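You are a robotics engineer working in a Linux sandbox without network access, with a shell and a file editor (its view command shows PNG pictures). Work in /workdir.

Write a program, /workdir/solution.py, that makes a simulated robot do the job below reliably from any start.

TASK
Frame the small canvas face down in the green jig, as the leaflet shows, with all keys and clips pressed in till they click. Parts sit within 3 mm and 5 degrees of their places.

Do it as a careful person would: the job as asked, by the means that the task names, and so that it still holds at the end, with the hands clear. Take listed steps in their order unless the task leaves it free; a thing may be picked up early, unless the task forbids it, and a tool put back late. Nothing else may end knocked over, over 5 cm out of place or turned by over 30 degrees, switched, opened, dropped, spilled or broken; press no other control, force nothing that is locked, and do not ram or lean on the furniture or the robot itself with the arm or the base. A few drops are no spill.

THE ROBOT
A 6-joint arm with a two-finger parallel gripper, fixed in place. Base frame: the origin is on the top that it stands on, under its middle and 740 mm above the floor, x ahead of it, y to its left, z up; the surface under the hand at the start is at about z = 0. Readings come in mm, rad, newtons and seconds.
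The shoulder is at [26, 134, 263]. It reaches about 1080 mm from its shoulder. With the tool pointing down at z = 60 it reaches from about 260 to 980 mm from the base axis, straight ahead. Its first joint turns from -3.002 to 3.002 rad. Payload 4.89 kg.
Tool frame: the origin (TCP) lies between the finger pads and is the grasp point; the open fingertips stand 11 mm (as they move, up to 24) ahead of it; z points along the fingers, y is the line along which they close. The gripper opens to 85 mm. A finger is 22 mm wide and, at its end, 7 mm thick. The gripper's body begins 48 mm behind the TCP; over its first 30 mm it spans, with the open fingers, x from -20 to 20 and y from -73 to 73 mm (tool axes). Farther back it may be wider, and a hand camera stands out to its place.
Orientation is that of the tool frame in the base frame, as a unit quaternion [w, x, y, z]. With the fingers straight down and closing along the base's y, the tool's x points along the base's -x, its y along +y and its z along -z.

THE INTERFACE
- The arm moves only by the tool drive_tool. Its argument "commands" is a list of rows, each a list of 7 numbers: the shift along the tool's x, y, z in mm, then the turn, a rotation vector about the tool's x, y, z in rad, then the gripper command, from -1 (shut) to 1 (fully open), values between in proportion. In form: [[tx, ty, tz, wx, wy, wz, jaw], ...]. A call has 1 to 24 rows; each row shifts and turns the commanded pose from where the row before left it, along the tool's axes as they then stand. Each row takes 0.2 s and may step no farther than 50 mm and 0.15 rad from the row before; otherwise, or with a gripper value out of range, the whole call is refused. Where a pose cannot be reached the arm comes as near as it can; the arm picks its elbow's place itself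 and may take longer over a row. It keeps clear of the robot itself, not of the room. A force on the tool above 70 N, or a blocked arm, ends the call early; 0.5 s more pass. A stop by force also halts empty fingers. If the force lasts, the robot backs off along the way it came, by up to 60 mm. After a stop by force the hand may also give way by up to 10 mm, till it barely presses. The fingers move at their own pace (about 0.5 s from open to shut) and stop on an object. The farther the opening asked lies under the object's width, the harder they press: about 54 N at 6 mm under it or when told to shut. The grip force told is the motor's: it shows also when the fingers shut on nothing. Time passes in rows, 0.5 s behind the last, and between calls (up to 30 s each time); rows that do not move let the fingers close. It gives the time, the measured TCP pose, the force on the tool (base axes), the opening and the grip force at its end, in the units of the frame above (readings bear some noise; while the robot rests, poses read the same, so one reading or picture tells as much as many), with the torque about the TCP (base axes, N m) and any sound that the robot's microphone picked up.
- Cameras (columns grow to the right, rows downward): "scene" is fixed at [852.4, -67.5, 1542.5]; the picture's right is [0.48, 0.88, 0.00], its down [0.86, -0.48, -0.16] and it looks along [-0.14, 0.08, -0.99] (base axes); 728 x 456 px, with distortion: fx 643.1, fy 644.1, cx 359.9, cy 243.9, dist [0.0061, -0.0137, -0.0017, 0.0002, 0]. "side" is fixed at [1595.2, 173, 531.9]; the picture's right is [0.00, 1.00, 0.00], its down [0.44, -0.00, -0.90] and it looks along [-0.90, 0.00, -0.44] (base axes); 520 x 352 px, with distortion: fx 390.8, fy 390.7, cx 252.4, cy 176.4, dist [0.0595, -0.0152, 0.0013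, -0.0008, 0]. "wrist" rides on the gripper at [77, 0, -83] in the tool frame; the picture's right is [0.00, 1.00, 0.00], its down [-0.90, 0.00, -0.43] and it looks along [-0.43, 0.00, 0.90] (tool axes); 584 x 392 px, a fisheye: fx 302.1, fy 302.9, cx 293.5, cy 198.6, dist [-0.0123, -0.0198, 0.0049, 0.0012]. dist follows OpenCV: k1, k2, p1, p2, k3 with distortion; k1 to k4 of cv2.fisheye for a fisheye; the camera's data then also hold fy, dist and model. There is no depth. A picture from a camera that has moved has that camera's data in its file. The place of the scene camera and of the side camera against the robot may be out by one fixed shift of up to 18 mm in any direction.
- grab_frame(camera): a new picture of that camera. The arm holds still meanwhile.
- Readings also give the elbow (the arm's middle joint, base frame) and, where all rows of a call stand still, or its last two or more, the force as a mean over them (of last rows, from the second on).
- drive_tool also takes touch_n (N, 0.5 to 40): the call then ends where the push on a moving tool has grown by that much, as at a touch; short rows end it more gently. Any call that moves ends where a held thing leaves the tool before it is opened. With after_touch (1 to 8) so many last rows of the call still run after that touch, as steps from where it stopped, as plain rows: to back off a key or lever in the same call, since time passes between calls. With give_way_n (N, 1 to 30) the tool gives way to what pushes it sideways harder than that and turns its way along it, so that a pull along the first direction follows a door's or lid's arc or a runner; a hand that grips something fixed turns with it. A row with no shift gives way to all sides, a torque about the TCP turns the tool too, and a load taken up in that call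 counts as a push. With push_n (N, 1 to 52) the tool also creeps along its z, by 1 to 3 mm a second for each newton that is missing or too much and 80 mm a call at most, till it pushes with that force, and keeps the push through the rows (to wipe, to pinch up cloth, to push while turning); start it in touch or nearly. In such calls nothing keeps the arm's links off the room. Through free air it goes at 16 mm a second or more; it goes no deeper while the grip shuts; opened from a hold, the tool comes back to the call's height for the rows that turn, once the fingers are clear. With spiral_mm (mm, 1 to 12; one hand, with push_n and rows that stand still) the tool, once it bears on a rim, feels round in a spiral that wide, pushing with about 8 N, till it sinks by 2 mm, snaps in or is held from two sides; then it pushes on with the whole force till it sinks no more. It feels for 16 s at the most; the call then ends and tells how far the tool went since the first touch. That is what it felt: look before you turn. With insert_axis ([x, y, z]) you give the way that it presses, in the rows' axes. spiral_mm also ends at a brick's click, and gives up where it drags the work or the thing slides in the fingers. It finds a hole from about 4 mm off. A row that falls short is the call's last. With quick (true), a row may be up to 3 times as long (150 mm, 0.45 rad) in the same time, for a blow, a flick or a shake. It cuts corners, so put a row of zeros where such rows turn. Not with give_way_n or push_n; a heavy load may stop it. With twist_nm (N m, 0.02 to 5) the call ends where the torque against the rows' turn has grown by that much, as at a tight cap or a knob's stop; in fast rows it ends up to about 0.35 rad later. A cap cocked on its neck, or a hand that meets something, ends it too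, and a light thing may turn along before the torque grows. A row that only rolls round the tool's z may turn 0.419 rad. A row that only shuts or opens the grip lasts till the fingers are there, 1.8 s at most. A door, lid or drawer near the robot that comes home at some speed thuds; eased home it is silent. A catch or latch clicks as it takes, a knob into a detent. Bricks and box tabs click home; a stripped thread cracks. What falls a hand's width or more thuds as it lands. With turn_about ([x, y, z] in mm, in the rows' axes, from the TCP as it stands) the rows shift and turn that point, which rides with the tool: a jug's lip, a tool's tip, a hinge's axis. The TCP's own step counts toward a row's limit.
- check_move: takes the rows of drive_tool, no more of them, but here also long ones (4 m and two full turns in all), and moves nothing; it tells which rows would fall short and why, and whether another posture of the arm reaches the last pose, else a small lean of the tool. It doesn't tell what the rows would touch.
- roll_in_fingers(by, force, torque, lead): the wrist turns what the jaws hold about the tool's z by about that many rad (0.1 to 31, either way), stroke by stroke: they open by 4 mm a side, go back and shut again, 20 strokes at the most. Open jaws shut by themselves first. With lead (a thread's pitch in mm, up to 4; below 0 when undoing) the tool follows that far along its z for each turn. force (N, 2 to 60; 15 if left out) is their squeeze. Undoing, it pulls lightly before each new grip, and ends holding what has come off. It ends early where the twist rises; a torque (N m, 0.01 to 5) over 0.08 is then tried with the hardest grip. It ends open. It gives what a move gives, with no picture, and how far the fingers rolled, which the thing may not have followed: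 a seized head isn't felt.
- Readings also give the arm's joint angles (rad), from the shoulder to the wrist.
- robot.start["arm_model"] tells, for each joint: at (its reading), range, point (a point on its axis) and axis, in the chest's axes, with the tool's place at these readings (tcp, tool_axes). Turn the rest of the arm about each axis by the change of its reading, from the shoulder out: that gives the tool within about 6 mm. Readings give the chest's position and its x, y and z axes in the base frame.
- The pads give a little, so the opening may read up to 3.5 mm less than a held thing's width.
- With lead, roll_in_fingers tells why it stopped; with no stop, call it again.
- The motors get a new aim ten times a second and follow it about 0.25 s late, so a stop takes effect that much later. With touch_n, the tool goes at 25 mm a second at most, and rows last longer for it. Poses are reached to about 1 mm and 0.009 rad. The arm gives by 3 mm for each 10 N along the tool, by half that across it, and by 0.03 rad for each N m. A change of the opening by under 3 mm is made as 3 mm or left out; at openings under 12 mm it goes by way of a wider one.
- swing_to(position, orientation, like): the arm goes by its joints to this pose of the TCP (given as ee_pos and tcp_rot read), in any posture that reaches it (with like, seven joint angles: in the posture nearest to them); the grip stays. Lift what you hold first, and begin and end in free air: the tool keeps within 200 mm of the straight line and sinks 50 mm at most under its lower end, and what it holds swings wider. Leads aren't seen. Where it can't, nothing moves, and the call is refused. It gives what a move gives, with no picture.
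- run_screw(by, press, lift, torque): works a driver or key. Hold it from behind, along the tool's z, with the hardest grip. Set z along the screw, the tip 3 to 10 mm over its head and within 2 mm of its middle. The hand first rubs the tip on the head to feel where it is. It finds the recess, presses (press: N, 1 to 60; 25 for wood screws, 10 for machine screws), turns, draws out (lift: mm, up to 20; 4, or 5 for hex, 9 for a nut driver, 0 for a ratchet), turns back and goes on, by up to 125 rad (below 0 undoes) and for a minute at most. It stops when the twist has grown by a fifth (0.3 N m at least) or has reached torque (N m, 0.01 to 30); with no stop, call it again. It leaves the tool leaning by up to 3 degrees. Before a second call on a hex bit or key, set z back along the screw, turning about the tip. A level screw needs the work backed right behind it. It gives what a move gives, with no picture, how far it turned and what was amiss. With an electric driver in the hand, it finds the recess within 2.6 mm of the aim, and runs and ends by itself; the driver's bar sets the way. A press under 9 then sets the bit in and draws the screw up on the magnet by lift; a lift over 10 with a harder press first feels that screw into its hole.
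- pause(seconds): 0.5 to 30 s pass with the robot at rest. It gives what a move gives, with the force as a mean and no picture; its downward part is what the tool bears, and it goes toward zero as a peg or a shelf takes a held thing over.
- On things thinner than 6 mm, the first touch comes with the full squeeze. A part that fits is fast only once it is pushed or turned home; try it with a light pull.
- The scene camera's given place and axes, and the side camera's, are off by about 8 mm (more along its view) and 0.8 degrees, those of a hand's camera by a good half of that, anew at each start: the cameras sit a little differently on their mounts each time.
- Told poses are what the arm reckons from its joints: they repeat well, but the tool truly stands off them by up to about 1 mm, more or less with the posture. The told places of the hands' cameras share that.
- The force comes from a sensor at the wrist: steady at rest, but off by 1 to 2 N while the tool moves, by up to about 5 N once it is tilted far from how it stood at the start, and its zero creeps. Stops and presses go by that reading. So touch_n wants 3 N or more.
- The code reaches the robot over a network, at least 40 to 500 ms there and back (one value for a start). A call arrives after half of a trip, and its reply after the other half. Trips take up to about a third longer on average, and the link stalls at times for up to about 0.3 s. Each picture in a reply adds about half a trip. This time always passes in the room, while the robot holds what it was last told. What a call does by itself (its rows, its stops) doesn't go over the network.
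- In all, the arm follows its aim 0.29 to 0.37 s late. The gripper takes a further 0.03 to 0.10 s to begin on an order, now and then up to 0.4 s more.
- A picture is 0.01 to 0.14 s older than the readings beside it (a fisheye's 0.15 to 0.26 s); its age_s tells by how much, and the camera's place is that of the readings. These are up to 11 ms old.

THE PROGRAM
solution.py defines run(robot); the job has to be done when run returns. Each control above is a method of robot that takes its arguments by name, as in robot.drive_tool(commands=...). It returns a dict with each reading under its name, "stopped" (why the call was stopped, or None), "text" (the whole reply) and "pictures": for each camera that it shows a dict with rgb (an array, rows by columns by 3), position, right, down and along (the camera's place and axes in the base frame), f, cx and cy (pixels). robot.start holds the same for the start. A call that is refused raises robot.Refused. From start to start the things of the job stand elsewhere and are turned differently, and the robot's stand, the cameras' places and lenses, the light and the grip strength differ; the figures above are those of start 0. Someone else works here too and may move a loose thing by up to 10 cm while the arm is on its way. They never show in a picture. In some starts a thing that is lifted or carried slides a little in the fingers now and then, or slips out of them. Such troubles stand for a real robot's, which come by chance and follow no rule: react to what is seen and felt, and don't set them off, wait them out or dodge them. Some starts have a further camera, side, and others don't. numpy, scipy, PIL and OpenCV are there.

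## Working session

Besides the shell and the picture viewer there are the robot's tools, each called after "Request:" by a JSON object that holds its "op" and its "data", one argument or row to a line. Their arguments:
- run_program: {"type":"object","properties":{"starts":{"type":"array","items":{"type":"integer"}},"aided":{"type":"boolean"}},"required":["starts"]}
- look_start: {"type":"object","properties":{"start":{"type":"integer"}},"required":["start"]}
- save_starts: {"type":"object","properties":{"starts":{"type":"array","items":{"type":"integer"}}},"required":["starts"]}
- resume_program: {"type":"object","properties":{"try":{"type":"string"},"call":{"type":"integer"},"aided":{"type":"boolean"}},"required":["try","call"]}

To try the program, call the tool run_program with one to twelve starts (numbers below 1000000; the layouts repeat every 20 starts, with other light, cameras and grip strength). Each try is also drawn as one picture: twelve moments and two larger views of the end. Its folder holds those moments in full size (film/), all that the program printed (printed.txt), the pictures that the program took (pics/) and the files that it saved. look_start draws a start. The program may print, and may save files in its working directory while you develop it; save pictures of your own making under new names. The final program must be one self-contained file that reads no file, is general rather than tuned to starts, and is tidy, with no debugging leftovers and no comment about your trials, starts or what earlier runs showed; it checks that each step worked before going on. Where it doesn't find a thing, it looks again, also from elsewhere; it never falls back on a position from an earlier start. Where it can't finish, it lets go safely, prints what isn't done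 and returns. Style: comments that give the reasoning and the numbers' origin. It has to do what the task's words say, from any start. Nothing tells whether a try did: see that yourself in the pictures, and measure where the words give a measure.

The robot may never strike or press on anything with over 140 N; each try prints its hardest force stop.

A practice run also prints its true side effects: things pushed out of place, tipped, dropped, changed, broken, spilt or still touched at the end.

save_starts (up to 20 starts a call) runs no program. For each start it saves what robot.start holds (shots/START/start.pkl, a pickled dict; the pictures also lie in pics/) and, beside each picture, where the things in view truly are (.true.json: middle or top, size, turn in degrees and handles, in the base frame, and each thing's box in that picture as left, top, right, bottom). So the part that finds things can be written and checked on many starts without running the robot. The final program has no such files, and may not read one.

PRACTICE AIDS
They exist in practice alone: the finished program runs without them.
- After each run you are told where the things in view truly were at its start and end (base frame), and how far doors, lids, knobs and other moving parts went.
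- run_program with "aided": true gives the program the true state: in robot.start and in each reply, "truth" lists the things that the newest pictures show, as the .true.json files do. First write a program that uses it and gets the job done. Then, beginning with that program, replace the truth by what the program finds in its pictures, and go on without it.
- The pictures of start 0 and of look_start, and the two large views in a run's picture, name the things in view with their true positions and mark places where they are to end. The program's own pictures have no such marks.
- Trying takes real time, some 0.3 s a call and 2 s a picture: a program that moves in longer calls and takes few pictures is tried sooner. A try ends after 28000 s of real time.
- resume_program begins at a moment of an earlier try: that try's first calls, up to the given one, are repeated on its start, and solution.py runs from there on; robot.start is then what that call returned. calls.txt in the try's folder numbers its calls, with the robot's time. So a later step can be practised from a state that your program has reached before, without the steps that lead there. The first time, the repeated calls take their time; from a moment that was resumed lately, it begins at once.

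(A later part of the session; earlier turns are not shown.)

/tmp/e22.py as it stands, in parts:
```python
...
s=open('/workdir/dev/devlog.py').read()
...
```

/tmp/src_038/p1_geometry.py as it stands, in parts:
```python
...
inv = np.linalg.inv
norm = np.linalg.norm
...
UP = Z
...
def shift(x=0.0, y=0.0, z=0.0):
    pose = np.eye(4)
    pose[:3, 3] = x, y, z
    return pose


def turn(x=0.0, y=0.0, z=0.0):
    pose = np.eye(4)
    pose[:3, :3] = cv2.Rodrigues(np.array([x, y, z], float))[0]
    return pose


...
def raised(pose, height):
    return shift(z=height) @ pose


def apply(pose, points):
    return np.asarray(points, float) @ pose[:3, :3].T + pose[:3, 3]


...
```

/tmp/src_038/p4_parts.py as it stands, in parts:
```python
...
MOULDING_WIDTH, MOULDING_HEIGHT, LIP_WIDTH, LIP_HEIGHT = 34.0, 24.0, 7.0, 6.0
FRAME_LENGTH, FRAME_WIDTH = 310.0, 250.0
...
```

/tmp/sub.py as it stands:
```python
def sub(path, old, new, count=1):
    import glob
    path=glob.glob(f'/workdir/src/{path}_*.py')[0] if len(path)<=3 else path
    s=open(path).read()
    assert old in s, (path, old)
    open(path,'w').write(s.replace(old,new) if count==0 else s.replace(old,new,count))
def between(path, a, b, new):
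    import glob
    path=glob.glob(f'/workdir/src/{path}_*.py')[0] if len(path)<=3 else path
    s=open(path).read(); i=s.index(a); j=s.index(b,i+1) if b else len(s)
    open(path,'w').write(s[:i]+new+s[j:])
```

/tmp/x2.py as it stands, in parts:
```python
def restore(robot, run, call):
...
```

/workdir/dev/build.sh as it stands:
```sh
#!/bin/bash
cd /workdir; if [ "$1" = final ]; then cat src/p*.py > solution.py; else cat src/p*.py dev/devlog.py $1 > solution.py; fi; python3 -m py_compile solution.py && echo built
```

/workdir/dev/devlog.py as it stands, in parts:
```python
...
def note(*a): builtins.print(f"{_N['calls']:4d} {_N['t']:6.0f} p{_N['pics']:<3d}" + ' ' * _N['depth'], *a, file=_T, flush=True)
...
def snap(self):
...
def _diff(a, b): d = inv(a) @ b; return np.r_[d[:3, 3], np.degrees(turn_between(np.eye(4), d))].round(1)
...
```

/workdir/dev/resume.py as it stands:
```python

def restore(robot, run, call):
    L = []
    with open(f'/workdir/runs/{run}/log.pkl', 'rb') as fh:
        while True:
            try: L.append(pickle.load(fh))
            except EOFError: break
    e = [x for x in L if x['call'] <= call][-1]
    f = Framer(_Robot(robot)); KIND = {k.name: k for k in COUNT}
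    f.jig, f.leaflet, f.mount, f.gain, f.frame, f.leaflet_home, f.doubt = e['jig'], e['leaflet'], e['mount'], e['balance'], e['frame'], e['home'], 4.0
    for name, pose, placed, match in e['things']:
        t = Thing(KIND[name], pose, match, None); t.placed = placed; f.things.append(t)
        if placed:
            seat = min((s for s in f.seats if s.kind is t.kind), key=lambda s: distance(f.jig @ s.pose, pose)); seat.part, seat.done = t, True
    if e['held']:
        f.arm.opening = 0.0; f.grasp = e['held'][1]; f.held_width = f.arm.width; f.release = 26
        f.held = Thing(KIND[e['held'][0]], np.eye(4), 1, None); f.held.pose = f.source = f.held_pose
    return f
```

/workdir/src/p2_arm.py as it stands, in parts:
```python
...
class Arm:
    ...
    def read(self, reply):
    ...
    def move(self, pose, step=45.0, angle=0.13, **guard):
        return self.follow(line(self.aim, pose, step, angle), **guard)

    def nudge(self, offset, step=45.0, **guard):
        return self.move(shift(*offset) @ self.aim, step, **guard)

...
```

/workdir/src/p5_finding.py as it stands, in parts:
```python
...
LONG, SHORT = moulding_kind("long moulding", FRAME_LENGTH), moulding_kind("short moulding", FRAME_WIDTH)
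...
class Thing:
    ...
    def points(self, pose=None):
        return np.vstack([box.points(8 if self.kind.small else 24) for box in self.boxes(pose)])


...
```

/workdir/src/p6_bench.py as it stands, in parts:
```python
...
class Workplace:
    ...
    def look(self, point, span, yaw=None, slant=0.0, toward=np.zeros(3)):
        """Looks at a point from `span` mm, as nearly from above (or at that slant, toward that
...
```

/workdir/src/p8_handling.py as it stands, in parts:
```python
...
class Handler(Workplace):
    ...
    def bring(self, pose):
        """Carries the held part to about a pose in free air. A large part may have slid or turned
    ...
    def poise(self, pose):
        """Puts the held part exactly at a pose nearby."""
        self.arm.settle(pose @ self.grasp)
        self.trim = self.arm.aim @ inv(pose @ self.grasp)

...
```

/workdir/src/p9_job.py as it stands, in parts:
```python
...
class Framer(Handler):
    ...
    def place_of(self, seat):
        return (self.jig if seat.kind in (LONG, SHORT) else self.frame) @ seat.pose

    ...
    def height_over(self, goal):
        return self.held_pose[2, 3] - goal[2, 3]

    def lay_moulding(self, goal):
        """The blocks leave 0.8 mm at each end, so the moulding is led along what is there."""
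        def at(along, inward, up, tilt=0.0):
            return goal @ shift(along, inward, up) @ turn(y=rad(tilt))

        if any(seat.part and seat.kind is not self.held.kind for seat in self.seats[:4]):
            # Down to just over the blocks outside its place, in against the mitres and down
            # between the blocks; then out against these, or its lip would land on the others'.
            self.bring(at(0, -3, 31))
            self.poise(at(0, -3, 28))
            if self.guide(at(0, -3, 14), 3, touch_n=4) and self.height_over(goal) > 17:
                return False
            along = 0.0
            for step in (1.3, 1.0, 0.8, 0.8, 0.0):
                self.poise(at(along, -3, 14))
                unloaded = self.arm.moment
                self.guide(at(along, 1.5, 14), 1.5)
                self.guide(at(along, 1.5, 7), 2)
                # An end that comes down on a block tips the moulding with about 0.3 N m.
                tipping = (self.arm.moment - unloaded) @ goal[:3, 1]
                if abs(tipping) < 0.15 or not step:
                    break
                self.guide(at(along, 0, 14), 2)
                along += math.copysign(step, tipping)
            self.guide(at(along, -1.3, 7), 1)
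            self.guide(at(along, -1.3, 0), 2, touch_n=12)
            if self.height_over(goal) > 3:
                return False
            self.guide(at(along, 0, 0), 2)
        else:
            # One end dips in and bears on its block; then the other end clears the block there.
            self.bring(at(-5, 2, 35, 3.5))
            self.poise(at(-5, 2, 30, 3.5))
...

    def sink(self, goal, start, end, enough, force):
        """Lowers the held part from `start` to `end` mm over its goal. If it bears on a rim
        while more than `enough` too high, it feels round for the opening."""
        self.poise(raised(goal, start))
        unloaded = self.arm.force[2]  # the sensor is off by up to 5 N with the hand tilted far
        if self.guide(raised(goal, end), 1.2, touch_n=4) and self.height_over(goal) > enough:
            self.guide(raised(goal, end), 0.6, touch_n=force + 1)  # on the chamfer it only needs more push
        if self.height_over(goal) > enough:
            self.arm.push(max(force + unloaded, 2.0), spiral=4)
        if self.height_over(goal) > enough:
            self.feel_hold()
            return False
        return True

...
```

Request:
{"op": "resume_program", "data": {
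  "try": "038_start50",
  "call": 226,
  "aided": true
}}

```text
start 50: the program ran to its end; ended at 600 s after 173 calls; force stops 0; side effects: frame side1 is still touched; picture: runs/044_start50/film.png
truly, at the start (base frame, mm): long frame moulding middle [369.0, 240.0, 12.0], turned 51.0 degrees; short frame moulding middle [289.0, -138.0, 12.0], turned 133.0 degrees; long frame moulding middle [310.0, -18.0, 12.0], turned -57.0 degrees; short frame moulding middle [249.0, -217.0, 12.0], turned -41.0 degrees; small canvas middle [870.0, 380.0, 9.0], turned -132.0 degrees; dovetail key middle [774.0, 237.0, 8.0], turned -179.0 degrees; canvas clip middle [861.0, 606.0, 7.0], turned -4.0 degrees; dovetail key middle [502.0, 388.0, 8.0], turned -122.0 degrees; canvas clip middle [705.0, 640.0, 7.0], turned -41.0 degrees; dovetail key middle [759.0, 499.0, 8.0], turned 124.0 degrees; canvas clip middle [675.0, 396.0, 7.0], turned -92.0 degrees; dovetail key middle [550.0, 493.0, 8.0], turned -57.0 degrees; canvas clip middle [734.0, 440.0, 7.0], turned -138.0 degrees; leaflet middle [280.0, 373.0, 133.0], turned 44.0 degrees; clip holder middle [693.0, 523.0, 8.0], turned 45.0 degrees
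truly, at the end (base frame, mm): long frame moulding middle [488.0, 220.0, 24.0], turned -135.0 degrees; short frame moulding middle [465.0, 51.0, 73.0], turned -45.0 degrees; long frame moulding middle [637.0, 71.0, 24.0], turned 45.0 degrees; short frame moulding middle [658.0, 240.0, 24.0], turned 135.0 degrees; small canvas middle [870.0, 380.0, 9.0], turned -132.0 degrees; dovetail key middle [774.0, 237.0, 8.0], turned -179.0 degrees; canvas clip middle [861.0, 606.0, 7.0], turned -4.0 degrees; dovetail key middle [502.0, 388.0, 8.0], turned -122.0 degrees; canvas clip middle [705.0, 640.0, 7.0], turned -41.0 degrees; dovetail key middle [759.0, 499.0, 8.0], turned 124.0 degrees; canvas clip middle [675.0, 396.0, 7.0], turned -92.0 degrees; dovetail key middle [550.0, 493.0, 8.0], turned -57.0 degrees; canvas clip middle [734.0, 440.0, 7.0], turned -138.0 degrees; leaflet middle [280.0, 373.0, 133.0], turned 44.0 degrees
```

```bash
cd /workdir && sed -E 's/ +/ /g' runs/044_start50/trace.txt | grep -v "stopped in\|lay_moul" | cut -d" " -f5- | cut -c1-150
```

```text
OFF (0, 0)
fit bring 0.87 [ 1.3 -0.8 0.9 0. -0.2 0.1]
held: truth - est [ 0.9 -0.9 -0.4] yaw -45.0 -45.0 tilt 0
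guide [-0. 1.5 7. ] [-0.5 1.5 9.1 -0. -0.5 -0.3] F [-2.5 -0.3 2.6] M [-0.04 -0.3 -0.07]
guide [-1.3 1.5 7. ] [-0.6 1.1 8.2 -0.2 -0.5 -0.2] F [-1.1 -0.4 1.3] M [ 0.02 -0.19 0. ]
guide [-1.3 -1.3 7. ] [-0.6 0.2 7.9 0.3 -0.6 -0. ] F [-2.5 4.3 -0.1] M [ 0.08 -0.21 -0.11]
guide [-1.3 -1.3 0. ] [-0.6 0.2 4.5 0.2 -0.6 0.1] F [ 0.1 2.3 -0.4] M [0.04 0.04 0.05]
= False [-137.8 0.6 16.5]/-89.9 F [ 1.7 1.5 -0.4] M [0.06 0. 0.05] w 33.9
short frame moulding [-134.27 0.16 29. ] -45.0 2
OFF (0.8, 0)
fit bring 0.87 [ 1.9 -0.8 1.5 0. -1.8 -0.2]
held: truth - est [ 0.4 0.8 -0.8] yaw -45.0 -45.0 tilt 2
guide [0.8 1.5 7. ] [ 0.5 1.1 7.7 -0.1 0. -0.4] F [-3.5 -3.5 1.4] M [-0.04 -0.05 -0.17]
guide [ 0.8 -1.3 7. ] [ 0.2 -0.4 7. 0.3 0.2 -0. ] F [-2.2 2.3 -1.3] M [0.06 0.08 0.01]
guide [ 0.8 -1.3 0. ] [ 0.2 -0.5 1.6 0.1 0.3 -0. ] F [-0.6 0.4 -1.3] M [-0.03 0.18 -0.01]
guide [0.8 0. 0. ] [ 0.2 -0.5 1.4 0. 0.1 -0. ] F [-3.5 0.4 3.3] M [ 0.01 0.4 -0.05]
= True [-138.5 -0.2 13.4]/-90.0 F [-2.2 2.7 3.3] M [ 0.29 0.27 -0.05] w 33.9
short frame moulding [-134.27 0.16 25. ] -45.0 1
OFF (-2.5, 0)
fit bring 0.86 [-0.1 0.3 0.2 0. -0.2 -0. ]
held: truth - est [ 0.6 0.9 -0.4] yaw -45.0 -45.0 tilt 0
guide [-2.5 1.5 7. ] [-1.6 0.5 8.7 -0.2 0.2 0.3] F [ 3.1 -1.8 3.2] M [-0.15 0.41 0.25]
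guide [-1.2 1.5 7. ] [-0.8 1.1 6.4 0.1 0.2 -0. ] F [-0.4 -0.1 -1.1] M [-0.04 0.01 -0.01]
guide [-1.2 -1.3 7. ] [-0.9 -0.7 6.4 0.1 0. -0.2] F [ 1.5 2. -0.9] M [-0.03 0.04 -0.1 ]
guide [-1.2 -1.3 0. ] [-0.8 -0.8 1.5 0.1 -0.2 -0.2] F [0.8 3.5 0.9] M [ 0.07 -0.11 0. ]
guide [-1.2 0. 0. ] [-0.4 0.1 0.8 -0.1 -0.5 -0.2] F [-1. -0.8 2.1] M [ 0.01 -0.28 -0.06]
= True [-137.9 0.4 12.8]/-90.2 F [-1.3 0.1 2.1] M [-0.19 -0.21 -0.06] w 33.9
short frame moulding [-133.56 0.86 24. ] -45.0 0
OFF (-3.2, 0)
fit bring 0.86 [-0.1 0.3 0.1 0. 0.6 0.1]
held: truth - est [ 0.9 0.8 -0. ] yaw -45.0 -45.0 tilt 1
guide [-3.2 1.5 7. ] [-1.8 0.8 8.5 -0.5 0.2 0.6] F [ 5.4 -4.6 2.8] M [-0.12 0.26 0.38]
guide [-1.9 1.5 7. ] [-0.8 0.9 8.8 -0.2 -0. 0.3] F [ 2.2 -5.4 1.8] M [-0.16 0.01 0.05]
guide [-1.9 -1.3 7. ] [-1. -0.8 8. 0.3 0.3 -0.2] F [2.1 2.7 0.4] M [ 0.05 0.19 -0.13]
guide [-1.9 -1.3 0. ] [-1.1 -0.6 5. 0.1 0.3 0. ] F [1.3 1.9 0.7] M [-0.05 -0.08 -0.12]
= False [-138.6 1.1 17. ]/-90.0 F [2.3 0.4 0.7] M [-0.09 -0.02 -0.12] w 33.9
short frame moulding [-134.27 1.57 29. ] -45.0 2
OFF (-1.2, -0.8)
fit bring 0.87 [-0.8 0.4 0.4 -0.1 1.8 0. ]
held: truth - est [ 0.1 1.2 -0.7] yaw -45.0 -44.8 tilt 2
guide [-1.2 0.7 7. ] [-0.7 0.5 8.1 0.1 0.1 -0. ] F [ 4.9 -1.4 3. ] M [-0.15 0.37 0.23]
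guide [0.1 0.7 7. ] [ 0.2 0.5 6.4 -0.2 -0. -0.3] F [ 0.4 -0.1 -0.7] M [0.01 0.07 0.02]
guide [ 0.1 -2.1 7. ] [-0.2 -0.7 7. 0.2 0. -0.1] F [-0.8 6.6 -1.9] M [0.13 0.04 0.05]
guide [ 0.1 -2.1 0. ] [-0. -0.9 1.4 0.2 -0.2 -0. ] F [0.2 6.4 2.3] M [ 0.11 -0.07 0.1 ]
guide [ 0.1 -0.8 0. ] [-0. -0.9 1.1 -0.1 -0.4 -0.1] F [-0.5 1.1 2. ] M [ 0.03 -0.2 0.08]
= True [-138.9 0. 13.1]/-90.1 F [0.4 1.1 2. ] M [-0.12 -0.16 0.08] w 33.9
short frame moulding [-133.56 0.86 25. ] -45.0 1
OFF (0, 1.7)
fit bring 0.89 [-0.8 0.3 0.5 -0. 0.6 -0. ]
held: truth - est [-0.1 1.4 0.1] yaw -45.0 -44.7 tilt 1
guide [-0. 3.2 7. ] [ 0.3 1.2 8.5 0. 0.2 -0. ] F [ 1.8 -7.4 3.6] M [-0.23 0.04 -0.02]
guide [-0. 0.4 7. ] [-0.1 1. 6.6 0.3 0.3 0.2] F [ 0.5 -0.1 -1.5] M [-0.02 0.01 0.03]
guide [-0. 0.4 0. ] [-0. 0.8 3.6 0.4 0.6 0. ] F [0.6 0.2 1. ] M [-0.03 0.18 0.01]
= False [-137.2 0. 15.6]/-90.0 F [ 0.6 -0.3 1. ] M [0.11 0.15 0.01] w 33.9
short frame moulding [-132.85 1.57 27. ] -45.0 1
OFF (-1, 1.7)
fit bring 0.87 [-1.1 0.5 0.7 0. 0.7 0.2]
held: truth - est [-0.6 2.3 0.3] yaw -45.0 -44.8 tilt 1
= False [-138.6 0.6 35. ]/-89.7 F [ 0.5 0.3 -1.4] M [-0.05 0.04 0.02] w 33.9
short frame moulding [-133.56 2.28 47. ] -45.0 1
```

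```bash
cd /workdir && python3 - <<'E'
exec(open('/tmp/sub.py').read())
between('p9','''    def lay_moulding(self, goal):''','''    def sink(''','''    def lay_moulding(self, goal):
        """The blocks leave 0.8 mm at each end, less than the arm is true to, so the moulding is
        led along what is there: one end dips in and bears on its block, and then the other end
        clears the block there. The commands overshoot by what the arm gives."""
        def at(along, low, high):
            """`low` and `high` are how far each end is inward of its place, and above it."""
            inward, up = np.add(low, high) / 2
            yaw, tilt = np.subtract(low, high) / (2 * abs(self.held.kind.look.points[:, 0]).max() - MOULDING_WIDTH)
            return goal @ shift(along, inward, up) @ turn(y=-tilt, z=yaw)

        self.bring(at(-3.5, (1.2, 30), (-8, 43)))
        self.poise(at(-3.5, (1.2, 27), (-8, 40)))
        if self.guide(at(-3.5, (1.2, 2), (-8, 15)), 3, touch_n=4) and self.height_over(goal) > 12:
            return False
        self.guide(at(2, (-1.5, 2), (-8, 15)), 1)
        self.guide(at(2, (-1.5, 2), (3, 15)), 1)
        self.guide(at(1.5, (-1.5, 0), (3, 6)), 2)
        self.guide(at(1, (-1.5, 0), (-3, 6)), 1)
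        self.guide(at(0.5, (-1.5, 0), (-2, -1)), 2)
        if self.height_over(goal) > 2.5:
            return False
        self.guide(at(0, (0, 0), (0, 0)), 2)
        return True

''')
E
cat dev/resume.py > /tmp/x2.py && cat >> /tmp/x2.py <<'E'
def run(robot):
    f = restore(robot, '038_start50', 226); f.release = 46
    seat = next(s for s in f.seats if not s.done); goal = f.place_of(seat)
    g = Handler.guide
    def guide(self, pose, step, **k):
        r = g(self, pose, step, **k)
        note('   guide', _diff(goal, pose)[:3], _diff(goal, self.held_pose)[[0,1,2,4,5]], 'F', (goal[:3,:3].T @ self.arm.force).round(), 'M', (goal[:3,:3].T @ self.arm.moment)[1:])
        return r
    Handler.guide = guide
    for off in ((0,0), (0.8,0), (-2.8,0), (-1.2,-0.8), (0,1.7), (-2,1.7)):
        note('OFF', off)
        f.lay_moulding(goal @ shift(*off))
        v = f.snap()
        for t in v.truth:
            if 'short' in t['name'] and t['centre'][0] < 500: note(t['name'], apply(inv(f.jig), t['centre']), t['yaw'], t['tilt'])
        f.arm.nudge(25*UP, 5)
E
dev/build.sh /tmp/x2.py
```

```text
built
```

Request:
{"op": "resume_program", "data": {
  "try": "038_start50",
  "call": 226,
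  "aided": true
}}

```text
start 50: the program ran to its end; ended at 522 s after 105 calls; force stops 0; side effects: frame side1 is still touched; picture: runs/045_start50/film.png
truly, at the start (base frame, mm): long frame moulding middle [369.0, 240.0, 12.0], turned 51.0 degrees; short frame moulding middle [289.0, -138.0, 12.0], turned 133.0 degrees; long frame moulding middle [310.0, -18.0, 12.0], turned -57.0 degrees; short frame moulding middle [249.0, -217.0, 12.0], turned -41.0 degrees; small canvas middle [870.0, 380.0, 9.0], turned -132.0 degrees; dovetail key middle [774.0, 237.0, 8.0], turned -179.0 degrees; canvas clip middle [861.0, 606.0, 7.0], turned -4.0 degrees; dovetail key middle [502.0, 388.0, 8.0], turned -122.0 degrees; canvas clip middle [705.0, 640.0, 7.0], turned -41.0 degrees; dovetail key middle [759.0, 499.0, 8.0], turned 124.0 degrees; canvas clip middle [675.0, 396.0, 7.0], turned -92.0 degrees; dovetail key middle [550.0, 493.0, 8.0], turned -57.0 degrees; canvas clip middle [734.0, 440.0, 7.0], turned -138.0 degrees; leaflet middle [280.0, 373.0, 133.0], turned 44.0 degrees; clip holder middle [693.0, 523.0, 8.0], turned 45.0 degrees
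truly, at the end (base frame, mm): long frame moulding middle [488.0, 220.0, 25.0], turned -135.0 degrees; short frame moulding middle [468.0, 52.0, 49.0], turned -45.0 degrees; long frame moulding middle [637.0, 71.0, 24.0], turned 45.0 degrees; short frame moulding middle [658.0, 240.0, 24.0], turned 135.0 degrees; small canvas middle [870.0, 380.0, 9.0], turned -132.0 degrees; dovetail key middle [774.0, 237.0, 8.0], turned -179.0 degrees; canvas clip middle [861.0, 606.0, 7.0], turned -4.0 degrees; dovetail key middle [502.0, 388.0, 8.0], turned -122.0 degrees; canvas clip middle [705.0, 640.0, 7.0], turned -41.0 degrees; dovetail key middle [759.0, 499.0, 8.0], turned 124.0 degrees; canvas clip middle [675.0, 396.0, 7.0], turned -92.0 degrees; dovetail key middle [550.0, 493.0, 8.0], turned -57.0 degrees; canvas clip middle [734.0, 440.0, 7.0], turned -138.0 degrees; leaflet middle [280.0, 373.0, 133.0], turned 44.0 degrees
```

```bash
cd /workdir && sed -E 's/ +/ /g' runs/045_start50/trace.txt | grep -v "stopped in\|lay_moul" | cut -d" " -f5- | cut -c1-150
```

```text
OFF (0, 0)
fit bring 0.90 [ 1.4 -0.6 1.2 0.1 0.1 0.1]
held: truth - est [ 0.4 -0.5 -0.6] yaw -42.0 -42.2 tilt 3
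guide [-3.5 -3.4 8.5] [-3.9 -3. 8.7 3.6 2.2] F [-0. 1. -0.] M [-0.04 0.07]
guide [ 2. -4.8 8.5] [-2.2 -2.3 8.7 4.1 2. ] F [-12. 7. 1.] M [0.18 0.1 ]
guide [2. 0.8 8.5] [-1. 1.1 8.8 4.1 -0.4] F [-8. -1. 0.] M [-0. 0.68]
guide [1.5 0.8 3. ] [-1. 1.4 4.7 2.2 -0.8] F [-7. 1. 3.] M [-0.01 0.5 ]
guide [ 1. -2.2 3. ] [-1. 0.2 4.1 1.8 -0.3] F [-6. 9. 2.] M [ 0.09 -0.05]
guide [ 0.5 -1.8 -0.5] [-0.6 0.3 0.7 0.1 -0.1] F [-3. 7. 1.] M [0.2 0.03]
guide [-0. 0. 0.] [-0.7 0.3 0.5 0.2 -0. ] F [-4. 2. -0.] M [0.13 0.03]
= True [-137.7 0.7 12.5]/-90.0 F [-1.2 4.2 -0.2] M [0.12 0.06 0.03] w 33.9
short frame moulding [-134.27 0.16 25. ] -45.0 0
OFF (0.8, 0)
fit bring 0.89 [ 0.5 -0.9 1.6 0.1 1.6 0.1]
held: truth - est [0.7 0.2 0.1] yaw -42.0 -42.2 tilt 5
guide [-2.7 -3.4 8.5] [-2.8 -3.6 14.3 4. 2.6] F [-1. 0. -2.] M [ 0.08 -0.01]
= False [-141.6 2.8 26.3]/-87.4 F [-0.2 0.9 -2.2] M [ 0.14 -0.03 -0.01] w 33.9
short frame moulding [-137.8 2.29 39. ] -42.0 4
OFF (-2.8, 0)
fit bring 0.90 [ 0.4 -0.7 1.4 0. -0.1 0. ]
held: truth - est [0.5 0.1 0.3] yaw -42.0 -42.3 tilt 3
guide [-6.3 -3.4 8.5] [-5.3 -3.3 8.6 3.3 2.7] F [ 0. -0. -1.] M [0.04 0.04]
guide [-0.8 -4.8 8.5] [-2.7 -3.2 9.1 4. 2.5] F [-6. 6. -1.] M [0.16 0.4 ]
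guide [-0.8 0.8 8.5] [-0.3 1.3 8.9 3.6 -0.5] F [-1. 1. -1.] M [-0.04 0.45]
guide [-1.3 0.8 3. ] [-0.5 1.3 3.9 1.3 -0.7] F [2. 2. 1.] M [-0.04 0.62]
guide [-1.8 -2.3 3. ] [-1. 0.1 3.9 1.5 -0.1] F [1. 7. 1.] M [0.05 0.16]
guide [-2.3 -1.8 -0.5] [-1.4 0.2 1.2 0. -0.1] F [3. 4. 1.] M [0.22 0.33]
guide [-2.8 0. 0. ] [-1.4 0.7 0.3 -0.1 -0.4] F [ 4. 0. -0.] M [0.06 0.5 ]
= True [-137.3 1.4 12.3]/-90.4 F [ 2.9 -2.5 -0.2] M [0.04 0.05 0.5 ] w 33.9
short frame moulding [-133.56 0.86 25. ] -45.0 0
OFF (-1.2, -0.8)
fit bring 0.89 [ 0.6 -0.7 1.3 0.1 -0.2 0.3]
held: truth - est [ 0.7 -0. -0.1] yaw -42.0 -42.3 tilt 3
guide [-4.7 -4.2 8.5] [-4.5 -3.5 8.8 3.8 2.8] F [-0. 2. -0.] M [-0.06 0.17]
guide [ 0.8 -5.6 8.5] [-2.3 -3.1 8.8 4.1 2.3] F [-10. 8. 0.] M [0.04 0.25]
guide [ 0.8 -0. 8.5] [-0.5 0.9 8.8 4.2 -0.2] F [-5. 2. -2.] M [0.23 0.5 ]
guide [ 0.3 -0. 3. ] [-0.5 1.2 4. 2. -0.6] F [-4. 4. 1.] M [-0.11 0.56]
guide [-0.2 -3.1 3. ] [-0.5 0.1 3.7 1.8 -0. ] F [-1. 8. -1.] M [-0.06 -0.02]
guide [-0.7 -2.6 -0.5] [-0.3 0.1 0.9 0.3 0.1] F [-1. 7. 2.] M [0.2 0.09]
guide [-1.2 -0.8 0. ] [-0.3 0.1 0.8 0.2 0.1] F [ 1. 4. -0.] M [-0.02 0.33]
= True [-137.9 0.3 12.8]/-89.9 F [ 3.5 1.7 -0.2] M [ 0.05 -0.08 0.33] w 33.9
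short frame moulding [-134.27 0.16 25. ] -45.0 0
OFF (0, 1.7)
fit bring 0.82 [ 0.7 -0.2 0.9 0. -0.3 -0.1]
held: truth - est [0.8 0.7 0.2] yaw -43.0 -42.4 tilt 3
guide [-3.5 -1.7 8.5] [-3.7 -2.2 8.8 3.5 2.4] F [-0. 0. -1.] M [-0.04 -0.02]
guide [ 2. -3.1 8.5] [-1.2 -2.8 8.6 3.7 1.9] F [-9. 3. 0.] M [ 0.13 -0.06]
guide [2. 2.4 8.5] [-0.3 1.1 8.7 3.7 -0.6] F [-9. -6. 0.] M [0.03 0.27]
guide [1.5 2.4 3. ] [-0.2 1.1 4.7 1.8 -0.6] F [-8. -6. 4.] M [0.11 0.27]
guide [ 1. -0.6 3. ] [-0.2 0.1 4.1 1.4 -0. ] F [-6. 3. -0.] M [-0.02 -0.13]
guide [ 0.5 -0.1 -0.5] [ 0.3 0.1 0.3 -0.2 0. ] F [-2. 0. -1.] M [0.06 0.02]
guide [-0. 1.7 0. ] [-0.1 1.3 0.4 -0.1 -0.2] F [-1. -0. -2.] M [ 0.06 -0.03]
= True [-136.7 0.1 12.4]/-90.2 F [-0.6 0.4 -1.5] M [-0.01 0.09 -0.03] w 33.9
short frame moulding [-132.85 0.16 25. ] -45.0 0
OFF (-2, 1.7)
fit bring 0.84 [ 0.4 -0.1 1.6 0. -0.1 -0. ]
held: truth - est [0.7 0.9 0.4] yaw -43.0 -42.5 tilt 3
guide [-5.5 -1.7 8.5] [-5. -1.6 8.5 3.7 2.5] F [ 0. 0. -1.] M [0.01 0.01]
guide [-0. -3.1 8.5] [-0.9 -2.1 8.7 3.8 1.8] F [-6. 1. 0.] M [-0.04 -0.2 ]
guide [-0. 2.4 8.5] [-0.1 1.3 9. 3.5 -0.3] F [-1. -7. 0.] M [-0.07 0.28]
guide [-0.5 2.4 3. ] [ 0.1 1.5 4.5 1.5 -0.4] F [-1. -6. 2.] M [0. 0.31]
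guide [-1. -0.6 3. ] [-0.5 0.3 3.5 1.4 0.4] F [-1. 1. -0.] M [-0.08 -0.22]
guide [-1.5 -0.1 -0.5] [-1.1 0.4 -0.2 -0.2 0.4] F [ 1. 1. -1.] M [ 0.07 -0.01]
guide [-2. 1.7 0. ] [-1.2 1.5 0.2 -0.5 0.5] F [ 1. -4. -1.] M [-0.01 0.1 ]
= True [-136.5 1.2 12.2]/-89.5 F [-2.1 -3. -1.2] M [-0.06 0.04 0.1 ] w 33.9
short frame moulding [-132.85 1.57 24. ] -45.0 0
```

```bash
cd /workdir && python3 - <<'E'
exec(open('/tmp/sub.py').read())
between('p9','''    def lay_moulding(self, goal):''','''    def sink(''','''    def lay_moulding(self, goal):
        """The blocks leave 0.8 mm each way, less than the arm is true to. So one end dips in,
        2 mm clear of everything, and is led into its corner; then the other end clears its own.
        The commands overshoot by what the arm gives."""
        span = (FRAME_LENGTH if self.held.kind is LONG else FRAME_WIDTH) - MOULDING_WIDTH

        def at(along, first, second):
            """For each end: how far it is inward of its place, and how far above it."""
            yaw, tilt = np.subtract(first, second) / span
            return goal @ shift(along, *np.add(first, second) / 2) @ turn(y=-tilt, z=yaw)

        self.bring(at(-5.5, (2.5, 30), (-7.5, 43)))
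        self.poise(at(-5.5, (2.5, 27), (-7.5, 40)))
        if self.guide(at(-5.5, (2.5, 2), (-7.5, 15)), 3, touch_n=4) and self.height_over(goal) > 13:
            return False
        self.guide(at(1.8, (-0.5, 2), (-7.5, 15)), 1)
        self.guide(at(1.8, (-1.5, 2), (3, 15)), 1)  # in from over the block, against the mitre
        self.guide(at(1.5, (-1.5, 0), (3, 6)), 2)
        self.guide(at(1.0, (-1.5, 0), (-3, 6)), 1)  # out against the block, or lip would land on lip
        self.guide(at(0.5, (-1.5, 0), (-2, -1)), 2)
        if self.height_over(goal) > 2.5:
            return False
        self.guide(goal @ shift(y=-0.3), 2)
        return True

''')
E
cat dev/resume.py > /tmp/x2.py && cat >> /tmp/x2.py <<'E'
def run(robot):
    f = restore(robot, '038_start50', 226); f.release = 46
    seat = next(s for s in f.seats if not s.done); goal = f.place_of(seat)
    g = Handler.guide; peak = [0]
    def guide(self, pose, step, **k):
        r = g(self, pose, step, **k); peak[0] = max(peak[0], norm(self.arm.force))
        return r
    Handler.guide = guide
    for off in ((0,0), (0.8,0), (-2.8,0), (-1.2,-0.8), (0.5,-0.7), (0,1.7), (-2.5,2.3), (0.5, 2.3), (-1,1), (-1,1)):
        note('OFF', off); peak[0] = 0
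        f.lay_moulding(goal @ shift(*off))
        v = f.snap()
        for t in v.truth:
            if 'short' in t['name'] and t['centre'][0] < 500: note(round(peak[0]), apply(inv(f.jig), t['centre']), t['yaw'], t['tilt'])
        f.arm.move(raised(goal, 5) @ shift(y=-0.5) @ f.grasp, 2); f.arm.nudge(25*UP, 5)
E
dev/build.sh /tmp/x2.py
```

```text
built
```

Request:
{"op": "resume_program", "data": {
  "try": "038_start50",
  "call": 226,
  "aided": true
}}

```text
start 50: the program ran to its end; ended at 609 s after 171 calls; force stops 0; side effects: frame side1 is still touched; picture: runs/046_start50/film.png
truly, at the start (base frame, mm): long frame moulding middle [369.0, 240.0, 12.0], turned 51.0 degrees; short frame moulding middle [289.0, -138.0, 12.0], turned 133.0 degrees; long frame moulding middle [310.0, -18.0, 12.0], turned -57.0 degrees; short frame moulding middle [249.0, -217.0, 12.0], turned -41.0 degrees; small canvas middle [870.0, 380.0, 9.0], turned -132.0 degrees; dovetail key middle [774.0, 237.0, 8.0], turned -179.0 degrees; canvas clip middle [861.0, 606.0, 7.0], turned -4.0 degrees; dovetail key middle [502.0, 388.0, 8.0], turned -122.0 degrees; canvas clip middle [705.0, 640.0, 7.0], turned -41.0 degrees; dovetail key middle [759.0, 499.0, 8.0], turned 124.0 degrees; canvas clip middle [675.0, 396.0, 7.0], turned -92.0 degrees; dovetail key middle [550.0, 493.0, 8.0], turned -57.0 degrees; canvas clip middle [734.0, 440.0, 7.0], turned -138.0 degrees; leaflet middle [280.0, 373.0, 133.0], turned 44.0 degrees; clip holder middle [693.0, 523.0, 8.0], turned 45.0 degrees
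truly, at the end (base frame, mm): long frame moulding middle [488.0, 220.0, 24.0], turned -135.0 degrees; short frame moulding middle [467.0, 49.0, 53.0], turned -45.0 degrees; long frame moulding middle [637.0, 71.0, 24.0], turned 45.0 degrees; short frame moulding middle [657.0, 240.0, 24.0], turned 135.0 degrees; small canvas middle [870.0, 380.0, 9.0], turned -132.0 degrees; dovetail key middle [774.0, 237.0, 8.0], turned -179.0 degrees; canvas clip middle [861.0, 606.0, 7.0], turned -4.0 degrees; dovetail key middle [502.0, 388.0, 8.0], turned -122.0 degrees; canvas clip middle [705.0, 640.0, 7.0], turned -41.0 degrees; dovetail key middle [759.0, 499.0, 8.0], turned 124.0 degrees; canvas clip middle [675.0, 396.0, 7.0], turned -92.0 degrees; dovetail key middle [550.0, 493.0, 8.0], turned -57.0 degrees; canvas clip middle [734.0, 440.0, 7.0], turned -138.0 degrees; leaflet middle [280.0, 373.0, 133.0], turned 44.0 degrees
```

```bash
cd /workdir && sed -E 's/ +/ /g' runs/046_start50/trace.txt | grep -v "lay_moul\|held:" | cut -d" " -f5- | cut -c1-130
```

```text
OFF (0, 0)
fit bring 0.89 [ 1.5 -0.7 0.9 0.1 0. 0.1]
= True [-137.9 0.8 12.3]/-89.9 F [-1.1 4. -0.7] M [0.15 0.12 0.02] w 33.9
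13 [-134.27 0.16 24. ] -45.0 0
OFF (0.8, 0)
fit bring 0.85 [ 1.2 -0.9 0.5 0.1 -0.1 -0.1]
= True [-137.4 0.6 12.2]/-89.9 F [-1.4 4.2 -0.4] M [ 0.05 -0.08 0.05] w 33.9
17 [-134.27 0.16 24. ] -45.0 0
OFF (-2.8, 0)
fit bring 0.90 [ 0.3 -0.9 0.3 -0. 2.1 -0.1]
= True [-137.7 1.3 12.4]/-89.9 F [ 3.8 -1.4 3. ] M [0.29 0.22 0.03] w 33.9
11 [-134.27 1.57 24. ] -45.0 0
OFF (-1.2, -0.8)
fit bring 0.89 [ 0.1 -1. 0.9 0. 0.3 -0. ]
= True [-137.6 0.8 12.6]/-90.1 F [5.3 2.1 0.2] M [ 0.08 -0.1 0.03] w 33.9
14 [-133.56 0.86 24. ] -45.0 0
OFF (0.5, -0.7)
fit bring 0.87 [ 0.4 -0.8 0.9 0. -0.3 0.1]
= True [-137.5 0. 12.2]/-90.0 F [1.2 5.1 0.7] M [-0.04 -0.11 0.04] w 33.9
14 [-134.27 0.16 24. ] -45.0 0
OFF (0, 1.7)
fit bring 0.85 [ 0.3 -0.4 0.7 0. -0.2 -0. ]
> stopped in row 4: the force on the tool changed by as much as was asked; th [458.4 52.5 77. ] [ 0.3 0. -1. ]
= False [-137.7 4.8 42. ]/-86.9 F [ 0.3 0. -1. ] M [0.01 0.03 0.02] w 33.9
1 [-134.26 4.4 54. ] -42.0 3
OFF (-2.5, 2.3)
fit bring 0.90 [ 0.1 -0.9 1.1 0. 1.2 0.2]
> stopped in row 8: the force on the tool changed by as much as was asked; th [455.7 55.4 64.8] [ 0.8 -0.4 -1.2]
= False [-137.6 8.5 29.8]/-87.0 F [ 0.8 -0.4 -1.2] M [0.07 0.09 0. ] w 33.9
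1 [-133.55 7.94 42. ] -42.0 5
OFF (0.5, 2.3)
fit bring 0.90 [-0.8 -0.5 1.4 0.1 3. 0.1]
> stopped in row 8: the force on the tool changed by as much as was asked; th [456.6 54.2 63.9] [ 0.1 -0.2 -0.8]
= False [-137.7 4.9 29.3]/-87.5 F [ 0.1 -0.2 -0.8] M [0.05 0.01 0.04] w 33.9
1 [-134.26 5.82 42. ] -42.0 4
OFF (-1, 1)
fit bring 0.91 [-2.2 -0.9 2.4 0. 4. 0. ]
> stopped in row 7: the force on the tool changed by as much as was asked; th [455.7 55.1 63.4] [ 0.8 -0.3 -1.6]
= False [-138.8 6.3 31.6]/-87.3 F [ 0.8 -0.3 -1.6] M [0.04 0.07 0.01] w 33.9
2 [-134.26 5.82 43. ] -42.0 4
OFF (-1, 1)
fit bring 0.88 [-0.2 -0. -0.3 -0.1 0.8 -0.1]
= True [-138.1 1. 12.9]/-90.0 F [ 1.1 -1.6 6.5] M [-0.06 -0.22 0.16] w 33.9
7 [-132.85 1.57 24. ] -45.0 0
```

```bash
cd /workdir && python3 - <<'E'
exec(open('/tmp/sub.py').read())
between('p9','''        self.bring(at(-5.5, (2.5, 30)''','''        self.guide(at(1.8, (-1.5, 2), (3, 15))''','''        # Outside its place the moulding passes the mitres, down to just over the 10 mm high blocks.
        self.bring(goal @ shift(0, -5, 32))
        self.poise(goal @ shift(0, -5, 29))
        if self.guide(goal @ shift(0, -5, 15), 3, touch_n=4) and self.height_over(goal) > 18:
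            return False
        self.guide(at(-5, (2.5, 15), (-7, 15)), 1.5)
        self.guide(at(-5, (2.5, 2), (-7, 15)), 2)
        self.guide(at(1.8, (-0.5, 2), (-7, 15)), 1)
''')
E
dev/build.sh /tmp/x2.py
```

```text
built
```

Request:
{"op": "resume_program", "data": {
  "try": "038_start50",
  "call": 226,
  "aided": true
}}

```text
start 50: the program ran to its end; ended at 673 s after 212 calls; force stops 0; side effects: frame side1 is still touched; picture: runs/047_start50/film.png
truly, at the start (base frame, mm): long frame moulding middle [369.0, 240.0, 12.0], turned 51.0 degrees; short frame moulding middle [289.0, -138.0, 12.0], turned 133.0 degrees; long frame moulding middle [310.0, -18.0, 12.0], turned -57.0 degrees; short frame moulding middle [249.0, -217.0, 12.0], turned -41.0 degrees; small canvas middle [870.0, 380.0, 9.0], turned -132.0 degrees; dovetail key middle [774.0, 237.0, 8.0], turned -179.0 degrees; canvas clip middle [861.0, 606.0, 7.0], turned -4.0 degrees; dovetail key middle [502.0, 388.0, 8.0], turned -122.0 degrees; canvas clip middle [705.0, 640.0, 7.0], turned -41.0 degrees; dovetail key middle [759.0, 499.0, 8.0], turned 124.0 degrees; canvas clip middle [675.0, 396.0, 7.0], turned -92.0 degrees; dovetail key middle [550.0, 493.0, 8.0], turned -57.0 degrees; canvas clip middle [734.0, 440.0, 7.0], turned -138.0 degrees; leaflet middle [280.0, 373.0, 133.0], turned 44.0 degrees; clip holder middle [693.0, 523.0, 8.0], turned 45.0 degrees
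truly, at the end (base frame, mm): long frame moulding middle [488.0, 220.0, 24.0], turned -135.0 degrees; short frame moulding middle [468.0, 49.0, 54.0], turned -45.0 degrees; long frame moulding middle [637.0, 71.0, 24.0], turned 45.0 degrees; short frame moulding middle [657.0, 240.0, 24.0], turned 135.0 degrees; small canvas middle [870.0, 380.0, 9.0], turned -132.0 degrees; dovetail key middle [774.0, 237.0, 8.0], turned -179.0 degrees; canvas clip middle [861.0, 606.0, 7.0], turned -4.0 degrees; dovetail key middle [502.0, 388.0, 8.0], turned -122.0 degrees; canvas clip middle [705.0, 640.0, 7.0], turned -41.0 degrees; dovetail key middle [759.0, 499.0, 8.0], turned 124.0 degrees; canvas clip middle [675.0, 396.0, 7.0], turned -92.0 degrees; dovetail key middle [550.0, 493.0, 8.0], turned -57.0 degrees; canvas clip middle [734.0, 440.0, 7.0], turned -138.0 degrees; leaflet middle [280.0, 373.0, 133.0], turned 44.0 degrees
```

```bash
cd /workdir && sed -E 's/ +/ /g' runs/047_start50/trace.txt | grep -v "lay_moul\|held:" | cut -d" " -f5- | cut -c1-130
```

```text
OFF (0, 0)
fit bring 0.87 [ 1.2 -0.7 0.7 0. -0.2 0.1]
= True [-137.5 0.6 12. ]/-89.8 F [-0.7 2.2 1. ] M [ 0.11 0.01 -0.34] w 33.9
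14 [-134.27 0.16 24. ] -45.0 0
OFF (0.8, 0)
fit bring 0.87 [ 0.8 -0.8 1.2 0. -0. -0.3]
= True [-137.9 0.6 12.6]/-90.1 F [-0.4 3.3 0. ] M [ 0.12 0.01 -0.16] w 33.9
14 [-134.27 0.16 25. ] -45.0 0
OFF (-2.8, 0)
fit bring 0.84 [ 0.7 -0.8 1.1 0.1 -0. 0.1]
= True [-137.8 2. 12.1]/-90.2 F [ 3.8 -1.9 0. ] M [0.12 0.12 0.41] w 33.9
8 [-134.27 1.57 24. ] -45.0 0
OFF (-1.2, -0.8)
fit bring 0.85 [ 0.9 -0.7 1.1 0.1 0.1 0.1]
= True [-137.8 0.3 12.2]/-90.0 F [ 2.7 3.1 -1.5] M [ 0.07 -0.1 0.05] w 33.9
12 [-134.27 0.16 25. ] -45.0 0
OFF (0.5, -0.7)
fit bring 0.87 [ 0.6 -0.7 1.3 0.1 0.1 0. ]
= True [-137.7 0.4 12.3]/-89.8 F [-0.9 3.9 0.4] M [ 0.02 -0.07 0.05] w 33.9
14 [-134.27 0.16 25. ] -45.0 0
OFF (0, 1.7)
fit bring 0.87 [ 0.8 -0.5 1.1 0. 0.2 -0.2]
= True [-136.7 0.4 12.1]/-90.1 F [-0.8 -0.1 -1.9] M [ 0.06 0.07 -0.06] w 33.9
7 [-132.85 0.16 24. ] -45.0 0
OFF (-2.5, 2.3)
fit bring 0.85 [ 0.9 -0.4 1.2 0.1 -0. 0. ]
= True [-136.8 1.8 11.7]/-89.6 F [ 1.4 -2.5 0. ] M [-0.03 0.01 0.01] w 33.9
6 [-132.85 1.57 24. ] -44.0 0
OFF (0.5, 2.3)
fit bring 0.87 [ 0.9 -0.4 1.2 0.1 0.1 0.1]
= True [-136.5 0.4 12.2]/-90.2 F [-2.6 -0.8 -1.1] M [ 0.1 0.09 -0.13] w 33.9
10 [-132.85 0.16 25. ] -45.0 0
OFF (-1, 1)
fit bring 0.85 [ 0.6 -0.4 1.5 0. -0. -0.1]
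= True [-137. 0.6 11.9]/-90.2 F [ 0.1 -0.4 -0.8] M [0.07 0. 0.03] w 33.9
8 [-132.85 0.16 25. ] -45.0 0
OFF (-1, 1)
fit bring 0.85 [ 0.4 -0.1 1.4 0. 0. 0.1]
= True [-137.4 1.2 12.1]/-90.0 F [ 0.1 -0.3 -1.1] M [0.06 0.01 0.01] w 33.9
6 [-133.56 0.86 25. ] -45.0 0
```

```bash
cd /workdir && python3 - <<'E'
exec(open('/tmp/sub.py').read())
sub('p9','''So one end dips in,
        2 mm clear of everything, and is led into its corner; then the other end clears its own.
        The commands overshoot by what the arm gives."""''','''So one end dips in
        well clear of its block and is led into its corner; then the other end clears its own.
        The commands overshoot by 1 to 2 mm, which the arm's give takes up."""''')
E
rm -rf /tmp/src_048; cp -r src /tmp/src_048; dev/build.sh; awk 'length>120{print FILENAME": "FNR}' src/*
```

```text
built
```

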